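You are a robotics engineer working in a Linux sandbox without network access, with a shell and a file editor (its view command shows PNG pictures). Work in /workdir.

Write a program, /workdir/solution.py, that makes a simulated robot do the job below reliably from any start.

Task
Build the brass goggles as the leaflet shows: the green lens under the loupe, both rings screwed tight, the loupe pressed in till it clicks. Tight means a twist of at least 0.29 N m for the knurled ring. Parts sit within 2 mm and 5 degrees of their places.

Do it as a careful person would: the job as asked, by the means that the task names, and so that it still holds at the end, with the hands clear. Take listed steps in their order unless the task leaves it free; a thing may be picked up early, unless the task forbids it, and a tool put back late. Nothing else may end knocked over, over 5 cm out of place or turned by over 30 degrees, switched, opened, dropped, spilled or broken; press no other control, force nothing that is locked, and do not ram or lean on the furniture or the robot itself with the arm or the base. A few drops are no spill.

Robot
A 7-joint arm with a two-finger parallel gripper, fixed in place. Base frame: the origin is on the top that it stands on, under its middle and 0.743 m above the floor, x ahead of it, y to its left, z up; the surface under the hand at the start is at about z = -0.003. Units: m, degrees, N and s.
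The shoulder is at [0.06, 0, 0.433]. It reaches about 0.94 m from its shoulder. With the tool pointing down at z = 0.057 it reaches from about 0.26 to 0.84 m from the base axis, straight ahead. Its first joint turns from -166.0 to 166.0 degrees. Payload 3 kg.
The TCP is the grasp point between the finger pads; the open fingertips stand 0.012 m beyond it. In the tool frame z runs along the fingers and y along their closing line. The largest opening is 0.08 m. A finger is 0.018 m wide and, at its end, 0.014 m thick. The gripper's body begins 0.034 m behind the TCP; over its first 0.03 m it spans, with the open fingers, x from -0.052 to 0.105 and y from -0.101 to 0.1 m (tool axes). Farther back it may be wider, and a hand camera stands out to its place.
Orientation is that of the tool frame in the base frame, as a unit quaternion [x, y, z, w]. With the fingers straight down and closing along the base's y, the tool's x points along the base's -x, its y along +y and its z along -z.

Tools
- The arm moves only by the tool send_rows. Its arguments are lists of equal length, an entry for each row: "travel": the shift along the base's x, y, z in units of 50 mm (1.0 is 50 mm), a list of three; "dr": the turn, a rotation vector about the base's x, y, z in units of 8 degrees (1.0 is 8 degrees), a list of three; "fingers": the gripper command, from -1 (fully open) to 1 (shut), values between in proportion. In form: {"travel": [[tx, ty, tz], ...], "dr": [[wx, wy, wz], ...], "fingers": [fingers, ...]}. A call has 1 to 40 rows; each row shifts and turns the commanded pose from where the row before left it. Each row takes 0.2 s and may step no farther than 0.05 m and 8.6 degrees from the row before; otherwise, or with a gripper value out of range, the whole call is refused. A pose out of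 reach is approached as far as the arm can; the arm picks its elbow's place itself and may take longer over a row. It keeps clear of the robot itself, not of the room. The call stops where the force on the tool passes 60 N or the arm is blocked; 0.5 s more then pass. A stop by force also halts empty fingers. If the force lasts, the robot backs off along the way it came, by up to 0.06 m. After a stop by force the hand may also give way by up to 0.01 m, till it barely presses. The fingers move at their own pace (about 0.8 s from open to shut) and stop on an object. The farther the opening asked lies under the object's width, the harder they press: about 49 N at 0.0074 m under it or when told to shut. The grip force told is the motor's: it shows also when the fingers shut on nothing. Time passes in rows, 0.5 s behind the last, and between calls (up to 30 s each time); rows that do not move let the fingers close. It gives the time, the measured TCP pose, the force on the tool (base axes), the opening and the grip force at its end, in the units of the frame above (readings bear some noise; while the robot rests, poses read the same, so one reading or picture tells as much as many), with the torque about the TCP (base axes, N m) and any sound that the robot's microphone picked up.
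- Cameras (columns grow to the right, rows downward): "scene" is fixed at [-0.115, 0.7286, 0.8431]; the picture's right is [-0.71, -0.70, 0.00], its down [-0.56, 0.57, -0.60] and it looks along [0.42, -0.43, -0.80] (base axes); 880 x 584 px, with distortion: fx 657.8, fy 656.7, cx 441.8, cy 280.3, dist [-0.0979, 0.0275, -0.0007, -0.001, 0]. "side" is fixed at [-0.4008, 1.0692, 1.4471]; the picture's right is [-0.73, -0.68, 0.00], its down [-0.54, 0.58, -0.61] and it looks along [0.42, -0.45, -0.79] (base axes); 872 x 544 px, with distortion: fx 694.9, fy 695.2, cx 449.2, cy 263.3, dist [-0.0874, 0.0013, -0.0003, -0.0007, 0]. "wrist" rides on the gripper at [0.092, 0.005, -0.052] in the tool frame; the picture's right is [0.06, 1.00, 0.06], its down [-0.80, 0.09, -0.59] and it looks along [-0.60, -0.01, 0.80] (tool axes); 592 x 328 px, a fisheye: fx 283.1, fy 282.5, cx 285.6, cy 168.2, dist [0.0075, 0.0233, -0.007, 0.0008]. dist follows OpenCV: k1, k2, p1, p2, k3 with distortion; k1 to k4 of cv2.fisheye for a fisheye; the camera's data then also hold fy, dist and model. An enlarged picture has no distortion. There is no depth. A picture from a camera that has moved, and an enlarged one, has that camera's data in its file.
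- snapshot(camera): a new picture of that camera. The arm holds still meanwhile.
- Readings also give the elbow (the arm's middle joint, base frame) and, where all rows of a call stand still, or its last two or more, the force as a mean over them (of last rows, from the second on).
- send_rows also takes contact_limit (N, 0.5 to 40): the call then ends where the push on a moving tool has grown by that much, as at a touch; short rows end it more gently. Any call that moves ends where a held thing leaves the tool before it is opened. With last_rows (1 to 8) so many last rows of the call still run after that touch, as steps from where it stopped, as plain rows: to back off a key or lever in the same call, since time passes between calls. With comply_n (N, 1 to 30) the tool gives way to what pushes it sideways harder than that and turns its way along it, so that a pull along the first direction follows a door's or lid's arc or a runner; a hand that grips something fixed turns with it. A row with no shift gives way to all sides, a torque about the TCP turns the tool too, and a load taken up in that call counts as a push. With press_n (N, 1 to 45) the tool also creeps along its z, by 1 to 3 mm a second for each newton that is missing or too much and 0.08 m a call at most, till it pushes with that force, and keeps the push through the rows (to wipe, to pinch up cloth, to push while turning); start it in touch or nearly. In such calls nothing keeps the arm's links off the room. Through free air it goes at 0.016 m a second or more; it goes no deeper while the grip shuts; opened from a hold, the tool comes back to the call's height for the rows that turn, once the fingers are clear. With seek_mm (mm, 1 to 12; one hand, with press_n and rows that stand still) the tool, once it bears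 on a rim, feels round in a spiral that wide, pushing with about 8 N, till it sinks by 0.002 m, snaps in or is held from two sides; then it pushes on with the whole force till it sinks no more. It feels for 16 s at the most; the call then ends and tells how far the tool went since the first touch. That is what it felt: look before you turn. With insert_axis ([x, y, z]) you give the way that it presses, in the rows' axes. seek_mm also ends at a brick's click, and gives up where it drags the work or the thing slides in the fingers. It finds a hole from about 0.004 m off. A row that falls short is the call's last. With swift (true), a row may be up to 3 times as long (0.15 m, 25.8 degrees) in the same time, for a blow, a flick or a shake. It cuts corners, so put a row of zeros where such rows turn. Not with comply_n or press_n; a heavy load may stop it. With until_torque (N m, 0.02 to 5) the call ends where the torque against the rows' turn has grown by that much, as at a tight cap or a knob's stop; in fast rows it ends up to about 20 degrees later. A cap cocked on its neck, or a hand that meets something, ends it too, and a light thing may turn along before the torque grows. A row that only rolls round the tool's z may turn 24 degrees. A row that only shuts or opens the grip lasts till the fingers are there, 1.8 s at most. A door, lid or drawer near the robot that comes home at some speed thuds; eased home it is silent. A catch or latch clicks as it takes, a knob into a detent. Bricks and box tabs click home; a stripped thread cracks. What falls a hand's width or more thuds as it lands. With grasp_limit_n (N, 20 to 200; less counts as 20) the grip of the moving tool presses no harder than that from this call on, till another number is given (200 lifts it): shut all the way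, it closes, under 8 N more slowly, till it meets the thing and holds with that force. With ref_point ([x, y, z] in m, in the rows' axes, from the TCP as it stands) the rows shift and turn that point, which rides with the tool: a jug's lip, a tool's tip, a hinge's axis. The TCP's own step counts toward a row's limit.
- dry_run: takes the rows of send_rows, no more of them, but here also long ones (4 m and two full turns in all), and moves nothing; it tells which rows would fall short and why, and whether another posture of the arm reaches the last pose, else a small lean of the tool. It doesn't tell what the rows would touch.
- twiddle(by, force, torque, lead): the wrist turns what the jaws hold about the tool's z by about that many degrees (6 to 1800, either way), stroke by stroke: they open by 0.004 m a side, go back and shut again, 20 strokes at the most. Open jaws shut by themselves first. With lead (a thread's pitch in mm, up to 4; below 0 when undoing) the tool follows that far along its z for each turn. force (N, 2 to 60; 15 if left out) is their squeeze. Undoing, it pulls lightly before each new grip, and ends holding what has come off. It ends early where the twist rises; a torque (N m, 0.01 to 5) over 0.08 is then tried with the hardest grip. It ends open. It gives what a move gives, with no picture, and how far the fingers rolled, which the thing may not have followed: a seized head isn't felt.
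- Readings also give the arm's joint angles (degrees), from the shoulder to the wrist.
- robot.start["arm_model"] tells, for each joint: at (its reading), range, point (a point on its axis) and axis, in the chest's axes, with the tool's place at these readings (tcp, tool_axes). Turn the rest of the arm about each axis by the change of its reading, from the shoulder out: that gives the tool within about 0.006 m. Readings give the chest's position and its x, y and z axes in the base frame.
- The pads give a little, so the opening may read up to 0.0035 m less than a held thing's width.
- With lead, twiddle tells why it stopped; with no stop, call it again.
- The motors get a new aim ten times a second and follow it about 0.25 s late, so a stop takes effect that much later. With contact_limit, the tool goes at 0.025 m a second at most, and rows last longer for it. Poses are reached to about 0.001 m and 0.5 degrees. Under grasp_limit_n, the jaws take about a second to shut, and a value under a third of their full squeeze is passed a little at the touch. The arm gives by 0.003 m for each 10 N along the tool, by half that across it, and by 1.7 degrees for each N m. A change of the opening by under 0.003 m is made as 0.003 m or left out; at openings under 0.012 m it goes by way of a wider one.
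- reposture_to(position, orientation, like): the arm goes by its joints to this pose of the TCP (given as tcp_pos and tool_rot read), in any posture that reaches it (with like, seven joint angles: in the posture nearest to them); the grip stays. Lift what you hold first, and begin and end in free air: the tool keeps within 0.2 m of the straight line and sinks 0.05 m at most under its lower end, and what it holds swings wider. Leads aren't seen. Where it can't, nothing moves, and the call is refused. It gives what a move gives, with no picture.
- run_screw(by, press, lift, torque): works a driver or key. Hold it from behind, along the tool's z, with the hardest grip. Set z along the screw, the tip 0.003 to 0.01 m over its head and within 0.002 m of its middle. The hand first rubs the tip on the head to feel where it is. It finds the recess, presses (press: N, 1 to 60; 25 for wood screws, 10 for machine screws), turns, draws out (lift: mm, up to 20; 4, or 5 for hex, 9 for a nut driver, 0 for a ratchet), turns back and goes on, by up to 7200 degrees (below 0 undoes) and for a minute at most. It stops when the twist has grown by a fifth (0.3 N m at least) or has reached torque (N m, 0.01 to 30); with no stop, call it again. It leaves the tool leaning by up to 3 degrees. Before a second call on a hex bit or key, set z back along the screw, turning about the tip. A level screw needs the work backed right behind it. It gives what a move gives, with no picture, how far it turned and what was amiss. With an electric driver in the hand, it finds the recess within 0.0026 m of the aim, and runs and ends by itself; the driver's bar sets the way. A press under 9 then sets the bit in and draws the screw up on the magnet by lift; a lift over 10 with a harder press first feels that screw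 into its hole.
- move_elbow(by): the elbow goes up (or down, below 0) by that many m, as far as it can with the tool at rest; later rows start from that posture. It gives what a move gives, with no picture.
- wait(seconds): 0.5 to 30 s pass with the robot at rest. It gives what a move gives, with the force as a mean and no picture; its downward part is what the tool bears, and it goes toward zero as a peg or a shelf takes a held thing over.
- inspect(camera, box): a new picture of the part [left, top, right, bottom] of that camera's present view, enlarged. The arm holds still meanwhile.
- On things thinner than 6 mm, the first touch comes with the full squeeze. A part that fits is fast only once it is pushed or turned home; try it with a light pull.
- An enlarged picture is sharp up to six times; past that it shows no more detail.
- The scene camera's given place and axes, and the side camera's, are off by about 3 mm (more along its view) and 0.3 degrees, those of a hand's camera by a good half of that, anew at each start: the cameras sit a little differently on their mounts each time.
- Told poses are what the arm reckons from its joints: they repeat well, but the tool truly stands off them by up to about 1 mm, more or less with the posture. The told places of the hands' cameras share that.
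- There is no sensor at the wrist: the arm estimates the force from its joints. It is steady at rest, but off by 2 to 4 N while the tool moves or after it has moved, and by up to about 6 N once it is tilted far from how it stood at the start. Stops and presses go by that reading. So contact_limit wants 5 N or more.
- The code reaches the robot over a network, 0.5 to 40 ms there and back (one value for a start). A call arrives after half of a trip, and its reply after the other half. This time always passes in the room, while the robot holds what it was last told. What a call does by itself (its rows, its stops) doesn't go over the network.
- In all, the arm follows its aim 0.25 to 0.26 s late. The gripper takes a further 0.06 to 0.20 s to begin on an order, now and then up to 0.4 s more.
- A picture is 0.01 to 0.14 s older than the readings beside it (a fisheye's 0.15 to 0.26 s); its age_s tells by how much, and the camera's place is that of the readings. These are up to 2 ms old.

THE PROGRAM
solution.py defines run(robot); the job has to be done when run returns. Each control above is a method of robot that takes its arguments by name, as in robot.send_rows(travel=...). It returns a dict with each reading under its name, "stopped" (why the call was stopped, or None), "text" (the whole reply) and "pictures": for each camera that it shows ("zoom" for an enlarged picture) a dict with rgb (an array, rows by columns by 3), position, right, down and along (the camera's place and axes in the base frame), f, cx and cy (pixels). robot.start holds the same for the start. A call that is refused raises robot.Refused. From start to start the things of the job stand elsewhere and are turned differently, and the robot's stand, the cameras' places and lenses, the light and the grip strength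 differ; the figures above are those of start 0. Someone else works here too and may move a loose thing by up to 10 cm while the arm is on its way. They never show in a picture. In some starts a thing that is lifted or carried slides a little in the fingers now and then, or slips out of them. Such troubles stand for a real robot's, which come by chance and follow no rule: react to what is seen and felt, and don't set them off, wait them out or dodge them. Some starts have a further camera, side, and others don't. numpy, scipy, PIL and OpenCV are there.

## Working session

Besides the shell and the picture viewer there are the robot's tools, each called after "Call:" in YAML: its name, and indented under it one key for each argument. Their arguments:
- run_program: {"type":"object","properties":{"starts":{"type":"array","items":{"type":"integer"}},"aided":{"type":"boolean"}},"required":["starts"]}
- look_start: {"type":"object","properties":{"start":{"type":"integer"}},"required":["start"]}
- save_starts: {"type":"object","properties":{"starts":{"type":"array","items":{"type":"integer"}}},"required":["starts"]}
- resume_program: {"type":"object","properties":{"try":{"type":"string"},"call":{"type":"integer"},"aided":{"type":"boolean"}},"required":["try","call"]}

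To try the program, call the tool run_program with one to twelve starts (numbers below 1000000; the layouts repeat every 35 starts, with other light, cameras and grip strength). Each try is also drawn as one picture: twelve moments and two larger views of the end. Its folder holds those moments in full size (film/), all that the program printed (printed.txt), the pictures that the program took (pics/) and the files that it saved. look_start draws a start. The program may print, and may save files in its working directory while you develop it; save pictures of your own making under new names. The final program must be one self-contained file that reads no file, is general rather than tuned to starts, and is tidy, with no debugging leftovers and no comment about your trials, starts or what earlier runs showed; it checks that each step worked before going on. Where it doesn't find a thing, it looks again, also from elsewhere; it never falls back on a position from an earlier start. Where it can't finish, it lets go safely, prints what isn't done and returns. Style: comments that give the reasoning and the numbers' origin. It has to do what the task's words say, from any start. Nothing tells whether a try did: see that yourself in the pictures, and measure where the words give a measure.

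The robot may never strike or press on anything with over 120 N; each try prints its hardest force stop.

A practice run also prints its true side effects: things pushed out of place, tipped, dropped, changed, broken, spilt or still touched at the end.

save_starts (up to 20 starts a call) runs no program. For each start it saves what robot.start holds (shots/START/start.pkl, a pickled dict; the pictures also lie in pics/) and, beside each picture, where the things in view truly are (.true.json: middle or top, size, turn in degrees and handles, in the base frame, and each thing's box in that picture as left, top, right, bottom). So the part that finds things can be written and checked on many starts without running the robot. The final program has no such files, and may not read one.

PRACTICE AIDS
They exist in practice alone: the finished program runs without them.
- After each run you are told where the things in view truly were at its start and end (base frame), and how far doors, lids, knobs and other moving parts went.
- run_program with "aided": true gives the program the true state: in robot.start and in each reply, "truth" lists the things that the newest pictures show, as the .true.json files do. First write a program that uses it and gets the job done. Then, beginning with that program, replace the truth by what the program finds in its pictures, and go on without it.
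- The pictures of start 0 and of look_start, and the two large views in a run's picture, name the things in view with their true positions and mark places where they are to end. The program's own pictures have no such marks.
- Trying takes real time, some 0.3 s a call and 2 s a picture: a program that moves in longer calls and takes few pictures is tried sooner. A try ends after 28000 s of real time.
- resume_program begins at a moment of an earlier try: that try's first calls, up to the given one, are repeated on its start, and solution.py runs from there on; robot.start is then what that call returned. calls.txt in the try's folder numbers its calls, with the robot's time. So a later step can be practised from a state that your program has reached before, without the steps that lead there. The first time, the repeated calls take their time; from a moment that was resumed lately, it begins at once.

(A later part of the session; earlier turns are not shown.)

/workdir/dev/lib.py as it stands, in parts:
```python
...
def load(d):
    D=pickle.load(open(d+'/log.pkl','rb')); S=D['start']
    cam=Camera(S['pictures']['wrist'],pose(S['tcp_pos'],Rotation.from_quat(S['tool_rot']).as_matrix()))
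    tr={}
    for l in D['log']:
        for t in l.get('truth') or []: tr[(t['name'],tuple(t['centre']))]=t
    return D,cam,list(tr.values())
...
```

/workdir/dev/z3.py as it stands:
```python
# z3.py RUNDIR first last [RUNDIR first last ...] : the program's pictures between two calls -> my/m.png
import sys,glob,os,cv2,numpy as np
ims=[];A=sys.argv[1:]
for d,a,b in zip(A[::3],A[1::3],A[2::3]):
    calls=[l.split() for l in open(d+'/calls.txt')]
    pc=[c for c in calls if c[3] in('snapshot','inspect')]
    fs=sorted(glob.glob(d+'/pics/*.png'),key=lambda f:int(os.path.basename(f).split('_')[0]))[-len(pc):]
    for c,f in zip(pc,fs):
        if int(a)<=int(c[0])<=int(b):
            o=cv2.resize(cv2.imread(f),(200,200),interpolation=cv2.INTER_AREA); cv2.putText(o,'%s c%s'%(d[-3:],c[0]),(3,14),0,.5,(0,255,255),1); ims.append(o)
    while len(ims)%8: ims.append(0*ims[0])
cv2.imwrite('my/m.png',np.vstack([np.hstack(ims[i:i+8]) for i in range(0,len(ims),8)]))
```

View /workdir/my/end082.png

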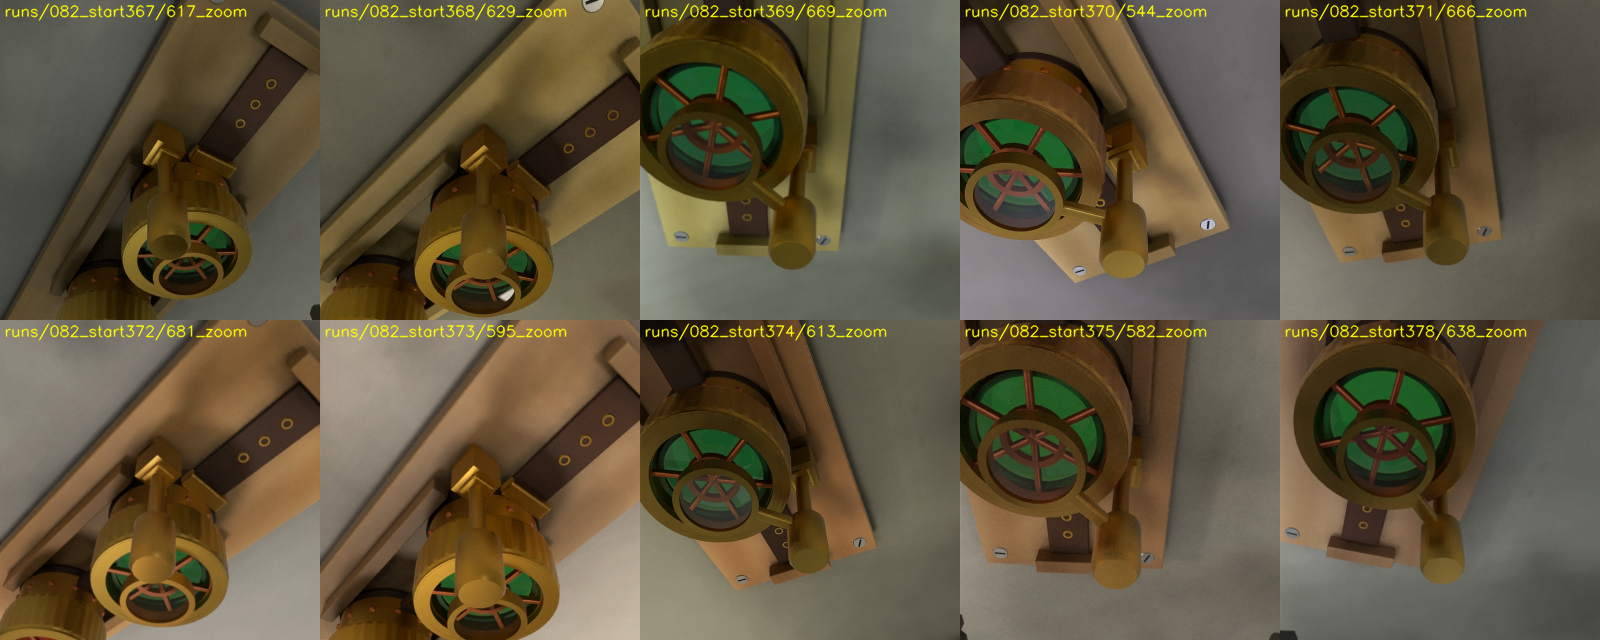

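View /workdir/my/lost_0.png

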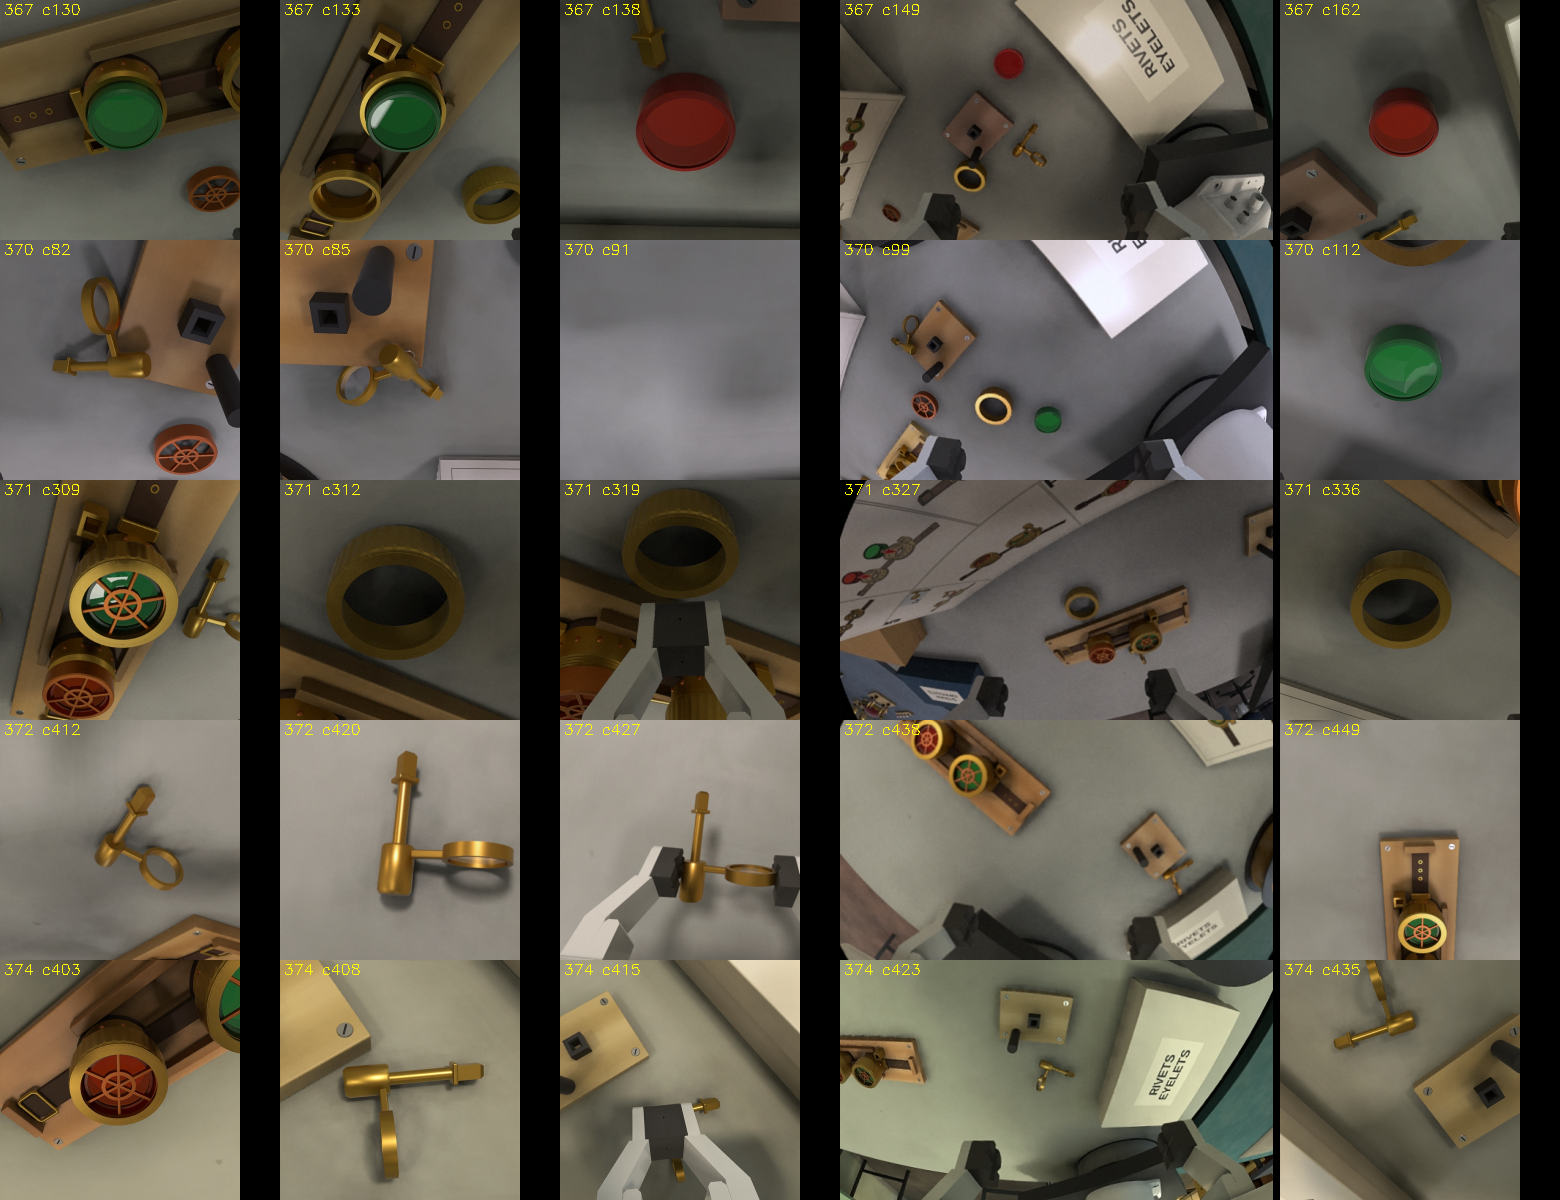

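View /workdir/my/lost_1.png

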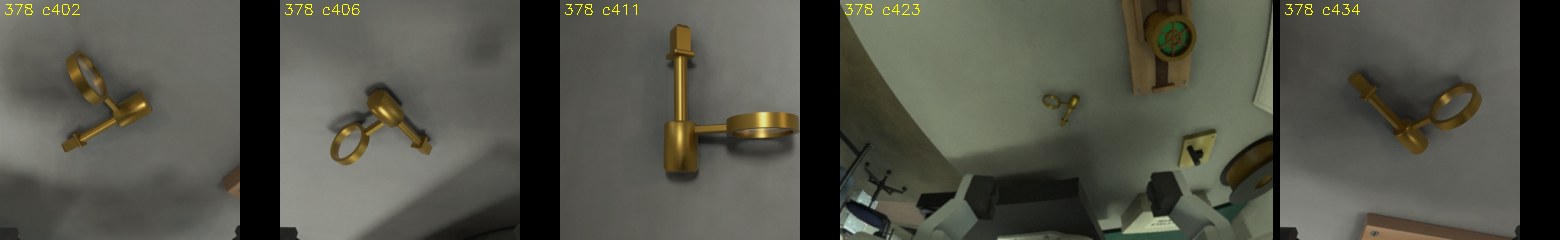

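Call:
run_program:
  starts: [380,381,382,384,386,396,398,399,401,411]
  aided: false

```text
start 380: the program ran to its end; ended at 872 s after 507 calls; force stops 0; side effects: none; picture: runs/083_start380/film.png
truly, at the start (base frame, m): red lens middle [0.129, 0.532, 0.001], turned 48.0 degrees; lens guard middle [0.146, 0.311, -0.001], turned -90.0 degrees; green lens middle [0.35, 0.409, 0.001], turned 174.0 degrees; lens guard middle [0.251, 0.271, -0.001], turned -87.0 degrees; knurled ring middle [0.263, 0.731, 0.003], turned -82.0 degrees; knurled ring middle [0.164, 0.384, 0.003], turned 81.0 degrees; clip-on loupe middle [0.314, 0.27, 0.004], turned -152.0 degrees; goggle frame middle [0.279, 0.426, 0.017], turned -93.0 degrees
truly, at the end (base frame, m): red lens middle [0.278, 0.462, 0.03], turned 21.0 degrees; lens guard middle [0.279, 0.462, 0.035], turned -156.0 degrees; green lens middle [0.274, 0.39, 0.03], turned -162.0 degrees; lens guard middle [0.274, 0.39, 0.035], turned -94.0 degrees; knurled ring middle [0.279, 0.462, 0.034], turned 46.0 degrees; knurled ring middle [0.274, 0.39, 0.034], turned 166.0 degrees; clip-on loupe middle [0.282, 0.381, 0.037], turned -94.0 degrees; goggle frame middle [0.279, 0.426, 0.017], turned -94.0 degrees; leaflet middle [0.548, 0.411, 0.131], turned -96.0 degrees
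The goggles are built.

start 381: the program ran to its end; ended at 1256 s after 743 calls; force stops 0; side effects: none; picture: runs/083_start381/film.png
truly, at the start (base frame, m): red lens middle [0.527, 0.239, 0.004], turned 102.0 degrees; lens guard middle [0.184, -0.045, 0.001], turned 36.0 degrees; green lens middle [0.61, 0.116, 0.004], turned -62.0 degrees; lens guard middle [0.527, 0.019, 0.001], turned 97.0 degrees; knurled ring middle [0.418, 0.316, 0.006], turned -159.0 degrees; knurled ring middle [0.712, 0.108, 0.006], turned 99.0 degrees; clip-on loupe middle [0.238, -0.21, 0.006], turned -18.0 degrees; goggle frame middle [0.437, 0.089, 0.022], turned -133.0 degrees; offcut box middle [0.767, 0.433, 0.025], turned 157.0 degrees
truly, at the end (base frame, m): red lens middle [0.462, 0.119, 0.035], turned 100.0 degrees; lens guard middle [0.462, 0.119, 0.041], turned 112.0 degrees; green lens middle [0.407, 0.064, 0.035], turned -66.0 degrees; lens guard middle [0.407, 0.063, 0.041], turned 105.0 degrees; knurled ring middle [0.407, 0.063, 0.039], turned -47.0 degrees; knurled ring middle [0.462, 0.119, 0.039], turned -114.0 degrees; clip-on loupe middle [0.408, 0.049, 0.043], turned -134.0 degrees; goggle frame middle [0.437, 0.089, 0.022], turned -134.0 degrees; leaflet middle [0.584, -0.163, 0.12], turned -130.0 degrees
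The goggles are built.

start 382: the program ran to its end; ended at 985 s after 554 calls; force stops 0; side effects: none; picture: runs/083_start382/film.png
truly, at the start (base frame, m): red lens middle [0.038, -0.326, 0.008], turned -125.0 degrees; lens guard middle [0.154, -0.638, 0.005], turned 136.0 degrees; green lens middle [0.474, -0.574, 0.008], turned -99.0 degrees; lens guard middle [-0.006, -0.565, 0.005], turned -153.0 degrees; knurled ring middle [0.322, -0.774, 0.009], turned 106.0 degrees; knurled ring middle [0.06, -0.598, 0.009], turned 42.0 degrees; clip-on loupe middle [0.131, -0.341, 0.01], turned -13.0 degrees; goggle frame middle [0.199, -0.547, 0.026], turned 139.0 degrees
truly, at the end (base frame, m): red lens middle [0.232, -0.571, 0.04], turned -12.0 degrees; lens guard middle [0.232, -0.571, 0.046], turned 79.0 degrees; green lens middle [0.171, -0.517, 0.04], turned -118.0 degrees; lens guard middle [0.17, -0.517, 0.046], turned -162.0 degrees; knurled ring middle [0.232, -0.572, 0.045], turned -77.0 degrees; knurled ring middle [0.171, -0.517, 0.045], turned 90.0 degrees; clip-on loupe middle [0.156, -0.517, 0.048], turned 141.0 degrees; goggle frame middle [0.199, -0.547, 0.026], turned 138.0 degrees; leaflet middle [-0.026, -0.742, 0.133], turned 136.0 degrees
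The goggles are built.

start 384: the program ran to its end; ended at 937 s after 538 calls; force stops 0; side effects: none; picture: runs/083_start384/film.png
truly, at the start (base frame, m): red lens middle [0.23, 0.653, -0.001], turned 180.0 degrees; lens guard middle [0.217, 0.419, -0.004], turned -9.0 degrees; green lens middle [0.262, 0.353, -0.001], turned 18.0 degrees; lens guard middle [0.416, 0.246, -0.004], turned 131.0 degrees; knurled ring middle [0.451, 0.464, 0.001], turned 110.0 degrees; knurled ring middle [0.189, 0.351, 0.001], turned 143.0 degrees; clip-on loupe middle [0.333, 0.052, 0.002], turned -112.0 degrees; goggle frame middle [0.343, 0.381, 0.017], turned -95.0 degrees
truly, at the end (base frame, m): red lens middle [0.343, 0.421, 0.031], turned 70.0 degrees; lens guard middle [0.336, 0.342, 0.036], turned -36.0 degrees; green lens middle [0.335, 0.342, 0.031], turned 5.0 degrees; lens guard middle [0.343, 0.421, 0.036], turned 143.0 degrees; knurled ring middle [0.344, 0.421, 0.035], turned -133.0 degrees; knurled ring middle [0.335, 0.341, 0.035], turned -135.0 degrees; clip-on loupe middle [0.344, 0.331, 0.039], turned -96.0 degrees; goggle frame middle [0.343, 0.381, 0.017], turned -96.0 degrees; leaflet middle [0.638, 0.321, 0.12], turned -94.0 degrees
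The goggles are built.

start 386: the program ran to its end; ended at 851 s after 495 calls; force stops 0; side effects: gg lens red on the floor; picture: runs/083_start386/film.png
truly, at the start (base frame, m): red lens middle [0.27, 0.215, 0.001], turned 99.0 degrees; lens guard middle [0.414, 0.376, -0.002], turned 99.0 degrees; green lens middle [0.422, 0.479, 0.001], turned 56.0 degrees; lens guard middle [0.4, 0.29, -0.002], turned -46.0 degrees; knurled ring middle [0.223, 0.744, 0.003], turned 64.0 degrees; knurled ring middle [0.356, 0.029, 0.003], turned -94.0 degrees; clip-on loupe middle [0.407, 0.101, 0.011], turned -29.0 degrees; goggle frame middle [0.306, 0.429, 0.019], turned -94.0 degrees
truly, at the end (base frame, m): red lens middle [-1.315, -0.046, -0.727], turned -3.0 degrees; lens guard middle [0.414, 0.376, -0.002], turned 99.0 degrees; green lens middle [0.301, 0.389, 0.032], turned 55.0 degrees; lens guard middle [0.4, 0.29, -0.002], turned -46.0 degrees; knurled ring middle [0.223, 0.744, 0.003], turned 64.0 degrees; knurled ring middle [0.356, 0.029, 0.003], turned -94.0 degrees; clip-on loupe middle [0.407, 0.101, 0.011], turned -29.0 degrees
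Stopped because the red lens is nowhere to be seen. Not done: set the red lens in its cup; put a guard over the green lens; put a guard over the red lens; screw a ring over the green lens; screw a ring over the red lens; stand the loupe up; try both rings again; click the loupe in; take the hand away

start 396: the program ran to its end; ended at 1088 s after 650 calls; force stops 0; side effects: none; picture: runs/083_start396/film.png
truly, at the start (base frame, m): red lens middle [0.113, 0.406, 0.0], turned -12.0 degrees; lens guard middle [0.378, 0.561, -0.002], turned -143.0 degrees; green lens middle [0.292, 0.708, 0.0], turned -170.0 degrees; lens guard middle [0.236, 0.32, -0.002], turned -102.0 degrees; knurled ring middle [0.232, 0.761, 0.002], turned -122.0 degrees; knurled ring middle [0.408, 0.32, 0.002], turned 107.0 degrees; clip-on loupe middle [0.184, 0.448, 0.003], turned -140.0 degrees; goggle frame middle [0.283, 0.498, 0.019], turned -88.0 degrees
truly, at the end (base frame, m): red lens middle [0.279, 0.539, 0.032], turned -21.0 degrees; lens guard middle [0.279, 0.539, 0.038], turned -149.0 degrees; green lens middle [0.281, 0.458, 0.032], turned 171.0 degrees; lens guard middle [0.281, 0.458, 0.038], turned -29.0 degrees; knurled ring middle [0.279, 0.539, 0.037], turned -53.0 degrees; knurled ring middle [0.281, 0.458, 0.037], turned 110.0 degrees; clip-on loupe middle [0.291, 0.448, 0.041], turned -87.0 degrees; goggle frame middle [0.283, 0.499, 0.019], turned -89.0 degrees; leaflet middle [0.576, 0.512, 0.115], turned -85.0 degrees
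The goggles are built.

start 398: the program ran to its end; ended at 950 s after 594 calls; force stops 0; side effects: none; picture: runs/083_start398/film.png
truly, at the start (base frame, m): red lens middle [0.398, 0.539, 0.005], turned 161.0 degrees; lens guard middle [0.278, 0.725, 0.003], turned -25.0 degrees; green lens middle [0.412, 0.329, 0.005], turned -9.0 degrees; lens guard middle [0.218, 0.424, 0.003], turned 110.0 degrees; knurled ring middle [0.351, 0.213, 0.007], turned -60.0 degrees; knurled ring middle [0.364, 0.645, 0.007], turned 137.0 degrees; clip-on loupe middle [0.23, 0.323, 0.008], turned -123.0 degrees; gold filament spool middle [0.618, -0.045, 0.027], turned -140.0 degrees; rivet box middle [0.349, -0.127, 0.022], turned -10.0 degrees
truly, at the end (base frame, m): red lens middle [0.358, 0.432, 0.033], turned 158.0 degrees; lens guard middle [0.358, 0.432, 0.038], turned -35.0 degrees; green lens middle [0.352, 0.362, 0.033], turned -3.0 degrees; lens guard middle [0.351, 0.362, 0.038], turned 85.0 degrees; knurled ring middle [0.351, 0.362, 0.037], turned -75.0 degrees; knurled ring middle [0.357, 0.432, 0.037], turned 93.0 degrees; clip-on loupe middle [0.359, 0.352, 0.041], turned -95.0 degrees; goggle frame middle [0.357, 0.397, 0.021], turned -95.0 degrees; leaflet middle [0.645, 0.437, 0.141], turned -92.0 degrees
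The goggles are built.

start 399: the program ran to its end; ended at 992 s after 573 calls; force stops 0; side effects: none; picture: runs/083_start399/film.png
truly, at the start (base frame, m): red lens middle [0.126, -0.557, 0.001], turned 154.0 degrees; lens guard middle [0.339, -0.572, -0.002], turned 76.0 degrees; green lens middle [0.323, -0.679, 0.001], turned -23.0 degrees; lens guard middle [-0.039, -0.205, -0.002], turned 133.0 degrees; knurled ring middle [0.255, -0.4, 0.003], turned -129.0 degrees; knurled ring middle [-0.01, -0.339, 0.003], turned -146.0 degrees; clip-on loupe middle [0.113, -0.535, 0.004], turned 59.0 degrees; goggle frame middle [0.173, -0.466, 0.018], turned 142.0 degrees
truly, at the end (base frame, m): red lens middle [0.205, -0.488, 0.032], turned 156.0 degrees; lens guard middle [0.145, -0.44, 0.037], turned 21.0 degrees; green lens middle [0.145, -0.439, 0.032], turned -73.0 degrees; lens guard middle [0.205, -0.488, 0.037], turned -99.0 degrees; knurled ring middle [0.145, -0.439, 0.036], turned 73.0 degrees; knurled ring middle [0.205, -0.488, 0.036], turned 99.0 degrees; clip-on loupe middle [0.131, -0.441, 0.04], turned 141.0 degrees; goggle frame middle [0.173, -0.466, 0.018], turned 141.0 degrees; leaflet middle [-0.033, -0.688, 0.132], turned 143.0 degrees
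The goggles are built.

start 401: the program ran to its end; ended at 1004 s after 575 calls; force stops 0; side effects: none; picture: runs/083_start401/film.png
truly, at the start (base frame, m): red lens middle [0.267, -0.323, 0.008], turned -163.0 degrees; lens guard middle [0.186, -0.102, 0.006], turned 66.0 degrees; green lens middle [0.157, -0.196, 0.008], turned -50.0 degrees; lens guard middle [0.374, -0.123, 0.006], turned -30.0 degrees; knurled ring middle [0.297, 0.138, 0.01], turned -48.0 degrees; knurled ring middle [0.373, -0.483, 0.01], turned -82.0 degrees; clip-on loupe middle [0.189, -0.437, 0.011], turned -108.0 degrees; leaflet middle [0.554, -0.053, 0.125], turned -87.0 degrees; goggle frame middle [0.282, -0.091, 0.027], turned -93.0 degrees; dye box middle [0.612, 0.357, 0.047], turned -105.0 degrees
truly, at the end (base frame, m): red lens middle [0.281, -0.05, 0.041], turned -31.0 degrees; lens guard middle [0.276, -0.131, 0.046], turned -153.0 degrees; green lens middle [0.276, -0.131, 0.041], turned -35.0 degrees; lens guard middle [0.281, -0.05, 0.046], turned -34.0 degrees; knurled ring middle [0.276, -0.131, 0.045], turned -50.0 degrees; knurled ring middle [0.281, -0.05, 0.045], turned 145.0 degrees; clip-on loupe middle [0.285, -0.142, 0.049], turned -94.0 degrees; leaflet middle [0.554, -0.053, 0.125], turned -87.0 degrees; goggle frame middle [0.282, -0.091, 0.027], turned -94.0 degrees
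The goggles are built.

start 411: the program ran to its end; ended at 932 s after 543 calls; force stops 2, the hardest at 78 N; side effects: none; picture: runs/083_start411/film.png
truly, at the start (base frame, m): red lens middle [0.18, 0.697, -0.001], turned 110.0 degrees; lens guard middle [0.39, -0.011, -0.003], turned 19.0 degrees; green lens middle [0.168, 0.303, -0.001], turned -64.0 degrees; lens guard middle [0.233, 0.059, -0.003], turned 117.0 degrees; knurled ring middle [0.38, 0.238, 0.001], turned 126.0 degrees; knurled ring middle [0.384, 0.423, 0.001], turned -152.0 degrees; clip-on loupe middle [0.282, 0.084, 0.002], turned -119.0 degrees; goggle frame middle [0.28, 0.367, 0.016], turned -87.0 degrees
truly, at the end (base frame, m): red lens middle [0.275, 0.404, 0.029], turned 92.0 degrees; lens guard middle [0.275, 0.405, 0.034], turned 151.0 degrees; green lens middle [0.278, 0.33, 0.029], turned -2.0 degrees; lens guard middle [0.278, 0.33, 0.034], turned -149.0 degrees; knurled ring middle [0.275, 0.405, 0.033], turned -71.0 degrees; knurled ring middle [0.278, 0.33, 0.033], turned -11.0 degrees; clip-on loupe middle [0.288, 0.321, 0.036], turned -88.0 degrees; goggle frame middle [0.28, 0.367, 0.016], turned -88.0 degrees; leaflet middle [0.575, 0.384, 0.128], turned -87.0 degrees
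The goggles are built.
```

```bash
cd /workdir; rm -f my/lost_*; python3 dev/z1.py 083 | cut -c1-150; python3 dev/z3.py runs/083_start386 100 190
```

```text
runs/083_start381 183 repo repo repo repo wait
runs/083_start384 135 send send send send wait send send send repo wait
runs/083_start386 126 repo repo repo wait send send repo wait
runs/083_start386 183 repo repo wait
runs/083_start386 276 repo repo wait
runs/083_start386 370 repo repo wait
runs/083_start386 462 repo repo wait
runs/083_start396 319 send send send send send wait send send send repo wait
runs/083_start396 492 wait repo repo repo send send send send repo repo repo waitTraceback (most recent call last):
  File "/workdir/dev/z1.py", line 20, in <module>
    for n in range(0,len(rows),5): cv2.imwrite('my/lost_%d.png'%(n//5),np.vstack(rows[n:n+5]))
                                                                       ~~~~~~~~~^^^^^^^^^^^^^
    return _nx.concatenate(arrs, 0, dtype=dtype, casting=casting)
           ~~~~~~~~~~~~~~~^^^^^^^^^^^^^^^^^^^^^^^^^^^^^^^^^^^^^^^
ValueError: all the input array dimensions except for the concatenation axis must match exactly, but along dimension 1, the array at index 0 has size 1560 and the array at index 1 has size 1720
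```

View /workdir/my/m.png

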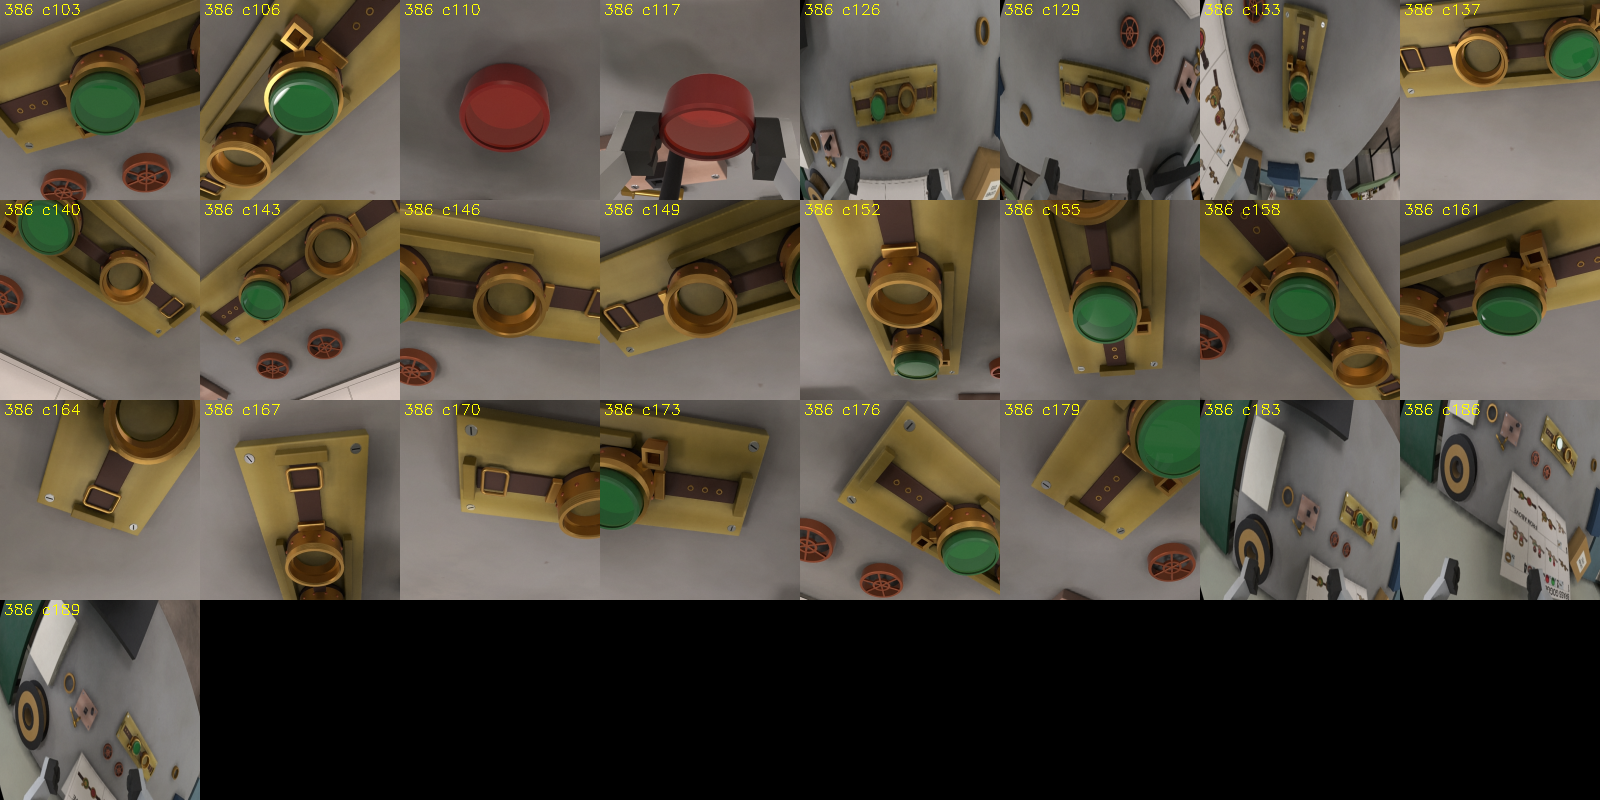

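View /workdir/runs/083_start386/film.png

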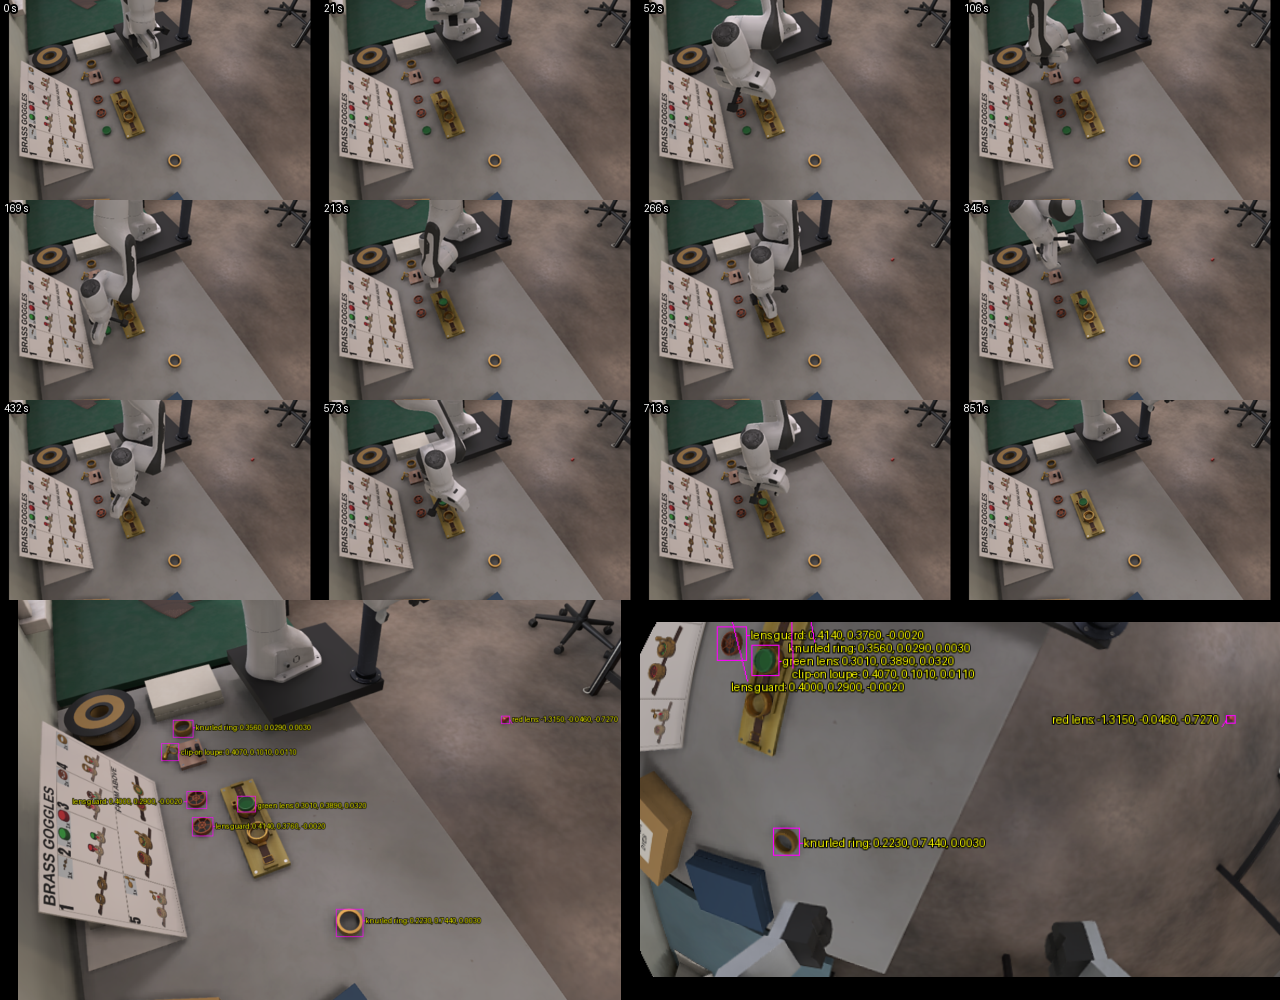

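```bash
cd /workdir && awk '{d=$2-p;p=$2; if($4=="send_rows") printf "%.1f ",d; else if($4=="inspect") printf "[I%d] ",$1; else if($4=="reposture_to") printf "r "; else if ($4=="snapshot") printf "S "}' runs/083_start411/calls.txt | fold -w 200; python3 dev/z3.py runs/083_start411 345 543
```

```text
S 1.1 1.2 r S r S r S r S r S r S r S r S r S r S r S r S r S r S r r [I49] [I51] [I53] r [I56] r [I59] r [I62] r [I65] r [I68] r [I71] r [I74] r [I77] r [I80] r [I83] r [I86] r [I89] 1.7 2.6 1.8 1.5 
1.5 [I96] r r [I100] [I102] 1.5 2.1 1.1 1.6 1.3 r [I110] r [I113] r r [I117] 2.4 2.8 1.7 1.5 1.6 [I124] r r [I128] [I130] 1.5 2.1 1.2 1.5 1.3 r [I138] r [I141] r r r [I146] 4.3 2.8 1.8 1.1 1.5 [I153] 
r r r r [I159] 1.8 1.3 1.2 1.5 1.5 r [I167] r [I170] r [I173] r r r [I178] 1.7 2.8 1.8 1.3 1.5 [I185] r r r r [I191] [I193] r [I196] [I198] 2.0 1.6 0.7 0.8 0.7 0.7 6.3 1.1 1.6 1.3 r [I211] r [I214] r 
[I217] r r [I221] 1.6 2.8 1.8 1.5 1.5 [I228] r r [I232] [I234] 1.4 2.3 1.1 1.5 1.4 r [I242] r [I245] r r r [I250] 2.3 2.9 1.7 1.5 1.5 [I257] r r r r [I263] [I265] 1.4 2.2 1.1 1.5 1.1 r [I273] r [I276]
 r [I279] 2.2 2.8 1.7 1.7 1.7 [I286] r r r [I291] [I293] 1.5 0.9 2.5 1.1 1.6 1.3 r [I302] r [I305] r 2.1 2.5 1.0 2.7 1.5 7.7 1.2 5.0 1.3 7.3 1.1 5.0 1.5 4.9 1.1 4.9 1.5 7.4 1.1 4.9 1.5 7.0 1.2 4.9 1.5
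 3.0 1.1 2.7 0.7 0.7 0.8 0.7 0.7 1.6 0.7 0.8 1.1 0.9 1.5 1.3 r [I349] r [I352] r [I355] 1.6 2.8 1.7 1.4 1.5 [I362] r r r [I367] [I369] 1.6 0.9 2.8 0.7 0.7 1.1 1.6 1.1 r [I380] r [I383] r 2.1 2.7 0.9 2
.8 1.3 4.9 1.1 4.9 1.4 4.9 1.1 4.9 1.3 4.9 1.2 4.9 1.5 6.1 1.2 4.9 1.3 5.7 1.1 4.9 0.8 0.7 0.7 0.7 0.7 1.7 0.7 0.7 0.7 0.8 0.7 0.7 0.7 0.7 0.7 0.8 0.7 0.7 0.7 0.7 1.2 1.5 1.5 2.3 1.2 1.9 0.7 0.7 0.8 0
.7 0.7 1.6 0.7 0.8 0.7 0.7 1.1 0.9 1.6 1.3 r [I451] r [I454] r 1.3 2.5 0.9 2.7 0.8 0.7 0.7 0.7 0.7 1.7 0.7 0.9 0.9 1.5 1.4 r [I473] r [I476] r 1.4 2.5 0.9 2.7 0.7 0.8 0.7 0.7 0.7 1.3 0.8 1.1 0.9 1.5 1
.3 r [I495] r [I498] r [I501] r [I504] r [I507] r r [I511] 1.9 2.8 1.7 1.2 1.2 [I518] r r r r [I524] [I526] 1.4 2.5 0.8 0.8 0.7 0.7 0.7 2.0 1.5 1.5 r [I539] r [I542] r 
```

View /workdir/my/m.png

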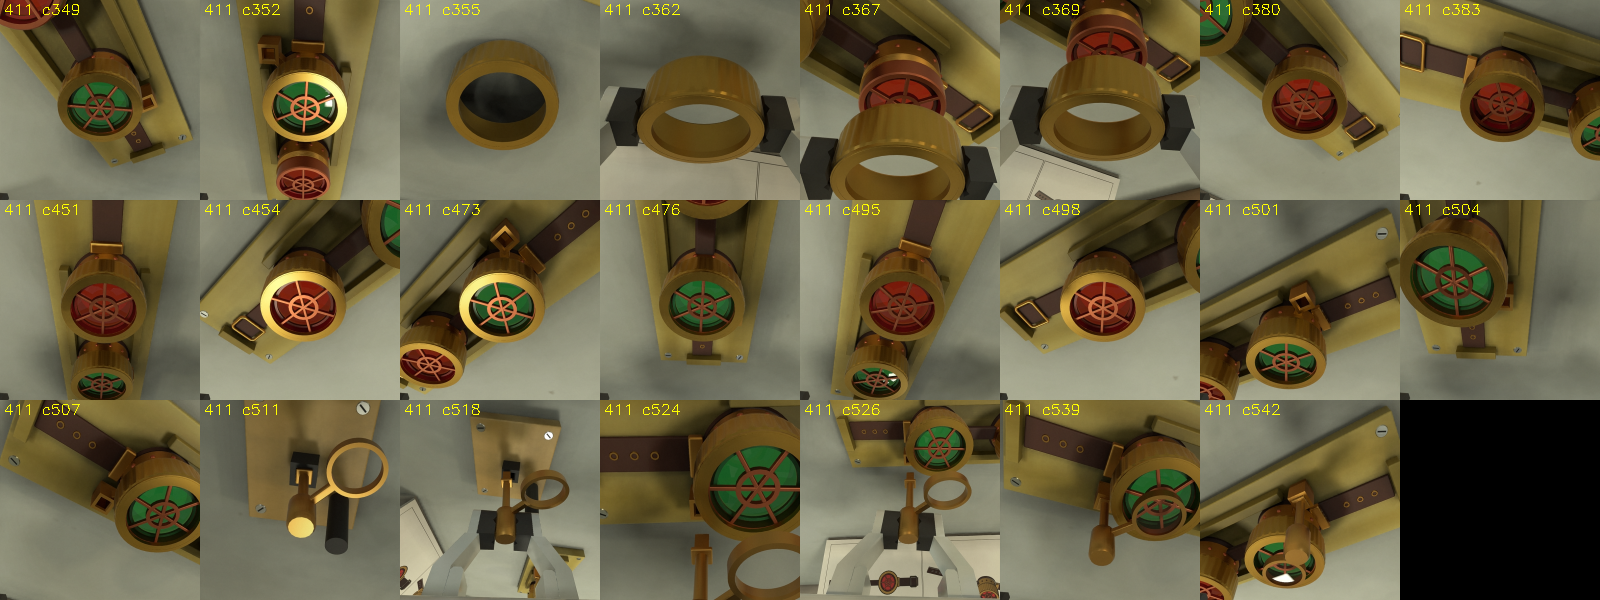

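```bash
cd /workdir && python3 dev/z3.py runs/083_start411 142 217; cat > solution.py <<'E'
def run(robot):
    r=robot.start; print(r['tcp_pos'],r['force'],r['wrist_torque'],r['gripper_width'],r.get('heard'),r['stopped'])
    print([(t['centre'],t.get('tilt'),t['foot_top_z']) for t in robot.snapshot(camera='wrist')['truth'] if 'loupe' in t['name']])
E
```

```text
(no output)
```

View /workdir/my/m.png

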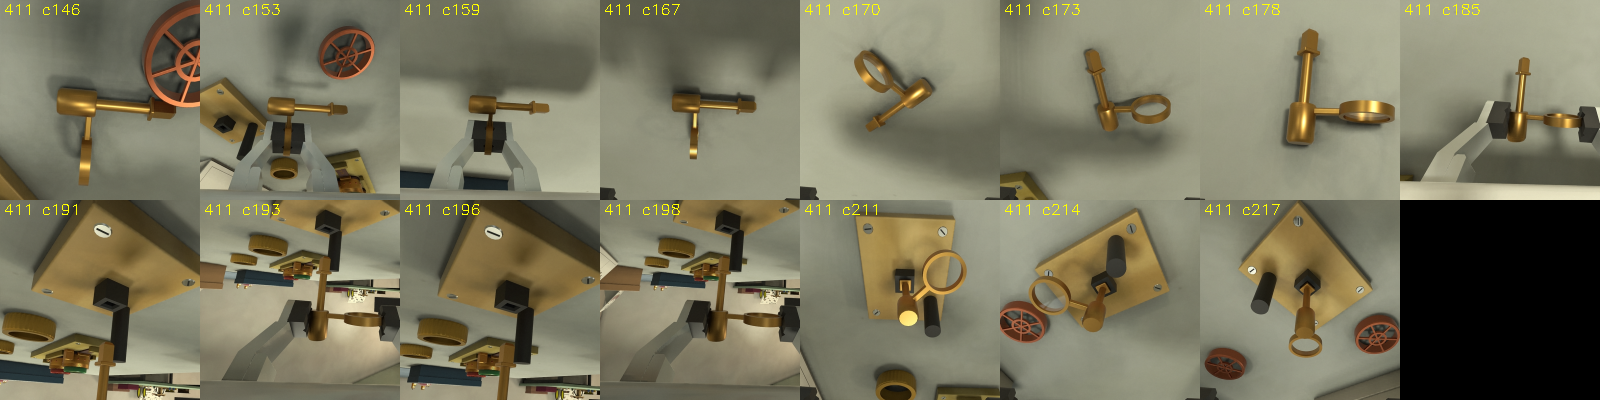

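Call:
resume_program:
  try: "083_start411"
  call: 161
  aided: true

```text
start 411: the program ran to its end; ended at 281 s after 1 calls; force stops 0; side effects: gg loupe is still touched; picture: runs/084_start411/film.png
truly, at the start (base frame, m): red lens middle [0.18, 0.697, -0.001], turned 110.0 degrees; lens guard middle [0.39, -0.011, -0.003], turned 19.0 degrees; green lens middle [0.168, 0.303, -0.001], turned -64.0 degrees; lens guard middle [0.233, 0.059, -0.003], turned 117.0 degrees; knurled ring middle [0.38, 0.238, 0.001], turned 126.0 degrees; knurled ring middle [0.384, 0.423, 0.001], turned -152.0 degrees; clip-on loupe middle [0.282, 0.084, 0.002], turned -119.0 degrees; goggle frame middle [0.28, 0.367, 0.016], turned -87.0 degrees
truly, at the end (base frame, m): red lens middle [0.275, 0.405, 0.029], turned 92.0 degrees; lens guard middle [0.39, -0.011, -0.003], turned 19.0 degrees; green lens middle [0.28, 0.33, 0.029], turned -2.0 degrees; lens guard middle [0.233, 0.059, -0.003], turned 117.0 degrees; knurled ring middle [0.38, 0.238, 0.001], turned 126.0 degrees; knurled ring middle [0.384, 0.423, 0.001], turned -152.0 degrees; clip-on loupe middle [0.154, 0.599, 0.003], turned -88.0 degrees; offcut box middle [0.226, 0.856, 0.021], turned -5.0 degrees; goggle frame middle [0.28, 0.367, 0.016], turned -87.0 degrees; dye box middle [0.503, 0.812, 0.035], turned -104.0 degrees
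[0.1658, 0.604, 0.0115] [1.5, 0.0, 2.1] [0.11, 0.06, 0.18] 0.005 None None
[([0.154, 0.599, 0.003], 91, [-0.026, 0.032])]
```

Call:
resume_program:
  try: "083_start411"
  call: 200
  aided: true

```text
start 411: the program ran to its end; ended at 339 s after 1 calls; force stops 0; side effects: gg loupe is still touched; picture: runs/085_start411/film.png
truly, at the start (base frame, m): red lens middle [0.18, 0.697, -0.001], turned 110.0 degrees; lens guard middle [0.39, -0.011, -0.003], turned 19.0 degrees; green lens middle [0.168, 0.303, -0.001], turned -64.0 degrees; lens guard middle [0.233, 0.059, -0.003], turned 117.0 degrees; knurled ring middle [0.38, 0.238, 0.001], turned 126.0 degrees; knurled ring middle [0.384, 0.423, 0.001], turned -152.0 degrees; clip-on loupe middle [0.282, 0.084, 0.002], turned -119.0 degrees; goggle frame middle [0.28, 0.367, 0.016], turned -87.0 degrees
truly, at the end (base frame, m): red lens middle [0.275, 0.405, 0.029], turned 92.0 degrees; lens guard middle [0.39, -0.011, -0.003], turned 19.0 degrees; green lens middle [0.28, 0.33, 0.029], turned -2.0 degrees; lens guard middle [0.233, 0.059, -0.003], turned 117.0 degrees; knurled ring middle [0.38, 0.238, 0.001], turned 126.0 degrees; knurled ring middle [0.384, 0.423, 0.001], turned -152.0 degrees; clip-on loupe middle [0.366, 0.066, 0.041], turned 3.0 degrees; rivet box middle [0.355, -0.149, 0.017], turned -7.0 degrees; gold filament spool middle [0.605, -0.137, 0.025], turned -129.0 degrees; goggle frame middle [0.28, 0.367, 0.016], turned -87.0 degrees; leaflet middle [0.575, 0.384, 0.128], turned -87.0 degrees
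[0.3697, 0.0633, 0.0577] [2.0, 0.5, 0.8] [-0.02, -0.19, 0.14] 0.0475 None stopped in row 6: the force on the tool changed by as much as was asked; the commanded pose now lies on the row's line, as far along as the tool got
[([0.366, 0.066, 0.041], 1, [0.012, 0.069])]
```

Call:
resume_program:
  try: "083_start411"
  call: 205
  aided: true

```text
start 411: the program ran to its end; ended at 348 s after 1 calls; force stops 0; side effects: gg loupe is still touched; picture: runs/086_start411/film.png
truly, at the start (base frame, m): red lens middle [0.18, 0.697, -0.001], turned 110.0 degrees; lens guard middle [0.39, -0.011, -0.003], turned 19.0 degrees; green lens middle [0.168, 0.303, -0.001], turned -64.0 degrees; lens guard middle [0.233, 0.059, -0.003], turned 117.0 degrees; knurled ring middle [0.38, 0.238, 0.001], turned 126.0 degrees; knurled ring middle [0.384, 0.423, 0.001], turned -152.0 degrees; clip-on loupe middle [0.282, 0.084, 0.002], turned -119.0 degrees; goggle frame middle [0.28, 0.367, 0.016], turned -87.0 degrees
truly, at the end (base frame, m): red lens middle [0.275, 0.405, 0.029], turned 92.0 degrees; lens guard middle [0.39, -0.011, -0.003], turned 19.0 degrees; green lens middle [0.28, 0.33, 0.029], turned -2.0 degrees; lens guard middle [0.233, 0.059, -0.003], turned 117.0 degrees; knurled ring middle [0.38, 0.238, 0.001], turned 126.0 degrees; knurled ring middle [0.384, 0.423, 0.001], turned -152.0 degrees; clip-on loupe middle [0.365, 0.068, 0.032], turned 2.0 degrees; rivet box middle [0.355, -0.149, 0.017], turned -7.0 degrees; gold filament spool middle [0.605, -0.137, 0.025], turned -129.0 degrees; goggle frame middle [0.28, 0.367, 0.016], turned -87.0 degrees; leaflet middle [0.575, 0.384, 0.128], turned -87.0 degrees
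[0.3678, 0.0648, 0.049] [2.3, 0.6, 0.5] [0.06, 0.04, 0.12] 0.0475 None stopped in row 3: it sank and bears again, or is held from two sides; the commanded pose is now the measured one
[([0.365, 0.068, 0.032], 0, [0.003, 0.06])]
```

```bash
cd /workdir && cat > solution.py <<'E'
def run(robot):
    r=robot.start; print(r['tcp_pos'],r['force'],r['wrist_torque'],r['gripper_width'],r.get('heard'),r['stopped'])
E
sed -n '294,299p;370,377p' runs/083_start411/calls.txt; grep -l "force stops [1-9]" -r runs/*/printed.txt 2>/dev/null | head; python3 - <<'E'
import pickle,contextlib
for d in ('runs/028_start318','runs/049_start342'):
    f=open(d+'/rec.pkl','rb'); pickle.load(f); n=0; t=0
    with contextlib.suppress(EOFError):
        while True:
            name,k,r=pickle.load(f)
            if isinstance(r,str): continue
            n+=1; s=r.get('stopped')
            if s and 'as much as was asked' not in s: print(d,n,name,'%.1f'%(r['time_s']-t),r['force'],s[:170])
            t=r.get('time_s',t)
E
```

```text
294 478.3 s send_rows
295 479.2 s send_rows
296 481.7 s send_rows
297 482.8 s send_rows
298 484.4 s send_rows
299 485.7 s send_rows
370 631.4 s send_rows
371 632.3 s send_rows
372 635.1 s send_rows
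373 635.8 s send_rows
374 636.5 s send_rows
375 637.6 s send_rows
376 639.2 s send_rows
377 640.3 s send_rows
runs/028_start318 213 send_rows 1.3 [0.6, 0.2, -1.8] stopped in row 3: the force on the tool passed its limit at 60 N (the readings are from after the stop); the commanded pose is now the measured one
runs/028_start318 353 send_rows 6.4 [2.7, 1.8, 0.7] stopped in row 20: the torque grew by the amount asked; the commanded pose is now the measured one
runs/028_start318 444 send_rows 2.8 [-0.1, -0.8, -0.7] stopped in row 10: the torque grew by the amount asked; the commanded pose is now the measured one
runs/028_start318 490 send_rows 1.7 [-2.7, -0.5, -0.4] stopped in row 6: the torque grew by the amount asked; the commanded pose is now the measured one
runs/049_start342 296 send_rows 2.0 [1.6, -0.1, -0.1] stopped in row 8: the torque grew by the amount asked; the commanded pose is now the measured one
runs/049_start342 381 send_rows 2.1 [-1.7, -1.4, -0.6] stopped in row 8: the torque grew by the amount asked; the commanded pose is now the measured one
runs/049_start342 420 send_rows 1.5 [-1.0, -1.1, 0.3] stopped in row 4: the force on the tool passed its limit at 60 N (the readings are from after the stop); the commanded pose is now the measured one
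```

Call:
resume_program:
  try: "083_start411"
  call: 372
  aided: false

```text
start 411: the program ran to its end; ended at 635 s after 0 calls; force stops 0; side effects: gg ring is still touched; picture: runs/087_start411/film.png
truly, at the start (base frame, m): red lens middle [0.18, 0.697, -0.001], turned 110.0 degrees; lens guard middle [0.39, -0.011, -0.003], turned 19.0 degrees; green lens middle [0.168, 0.303, -0.001], turned -64.0 degrees; lens guard middle [0.233, 0.059, -0.003], turned 117.0 degrees; knurled ring middle [0.38, 0.238, 0.001], turned 126.0 degrees; knurled ring middle [0.384, 0.423, 0.001], turned -152.0 degrees; clip-on loupe middle [0.282, 0.084, 0.002], turned -119.0 degrees; goggle frame middle [0.28, 0.367, 0.016], turned -87.0 degrees
truly, at the end (base frame, m): red lens middle [0.275, 0.405, 0.029], turned 93.0 degrees; lens guard middle [0.275, 0.405, 0.034], turned 152.0 degrees; green lens middle [0.279, 0.33, 0.029], turned -1.0 degrees; lens guard middle [0.279, 0.33, 0.034], turned -148.0 degrees; knurled ring middle [0.274, 0.405, 0.037], turned 147.0 degrees; knurled ring middle [0.279, 0.33, 0.033], turned -10.0 degrees; clip-on loupe middle [0.364, 0.066, 0.03], turned 3.0 degrees; goggle frame middle [0.279, 0.368, 0.016], turned -87.0 degrees; leaflet middle [0.575, 0.384, 0.128], turned -87.0 degrees
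[0.274, 0.4052, 0.0429] [0.5, -1.5, 1.3] [0.13, 0.14, 0.08] 0.0508 None stopped in row 10: the force on the tool changed by as much as was asked; the commanded pose now lies on the row's line, as far along as the tool got
```

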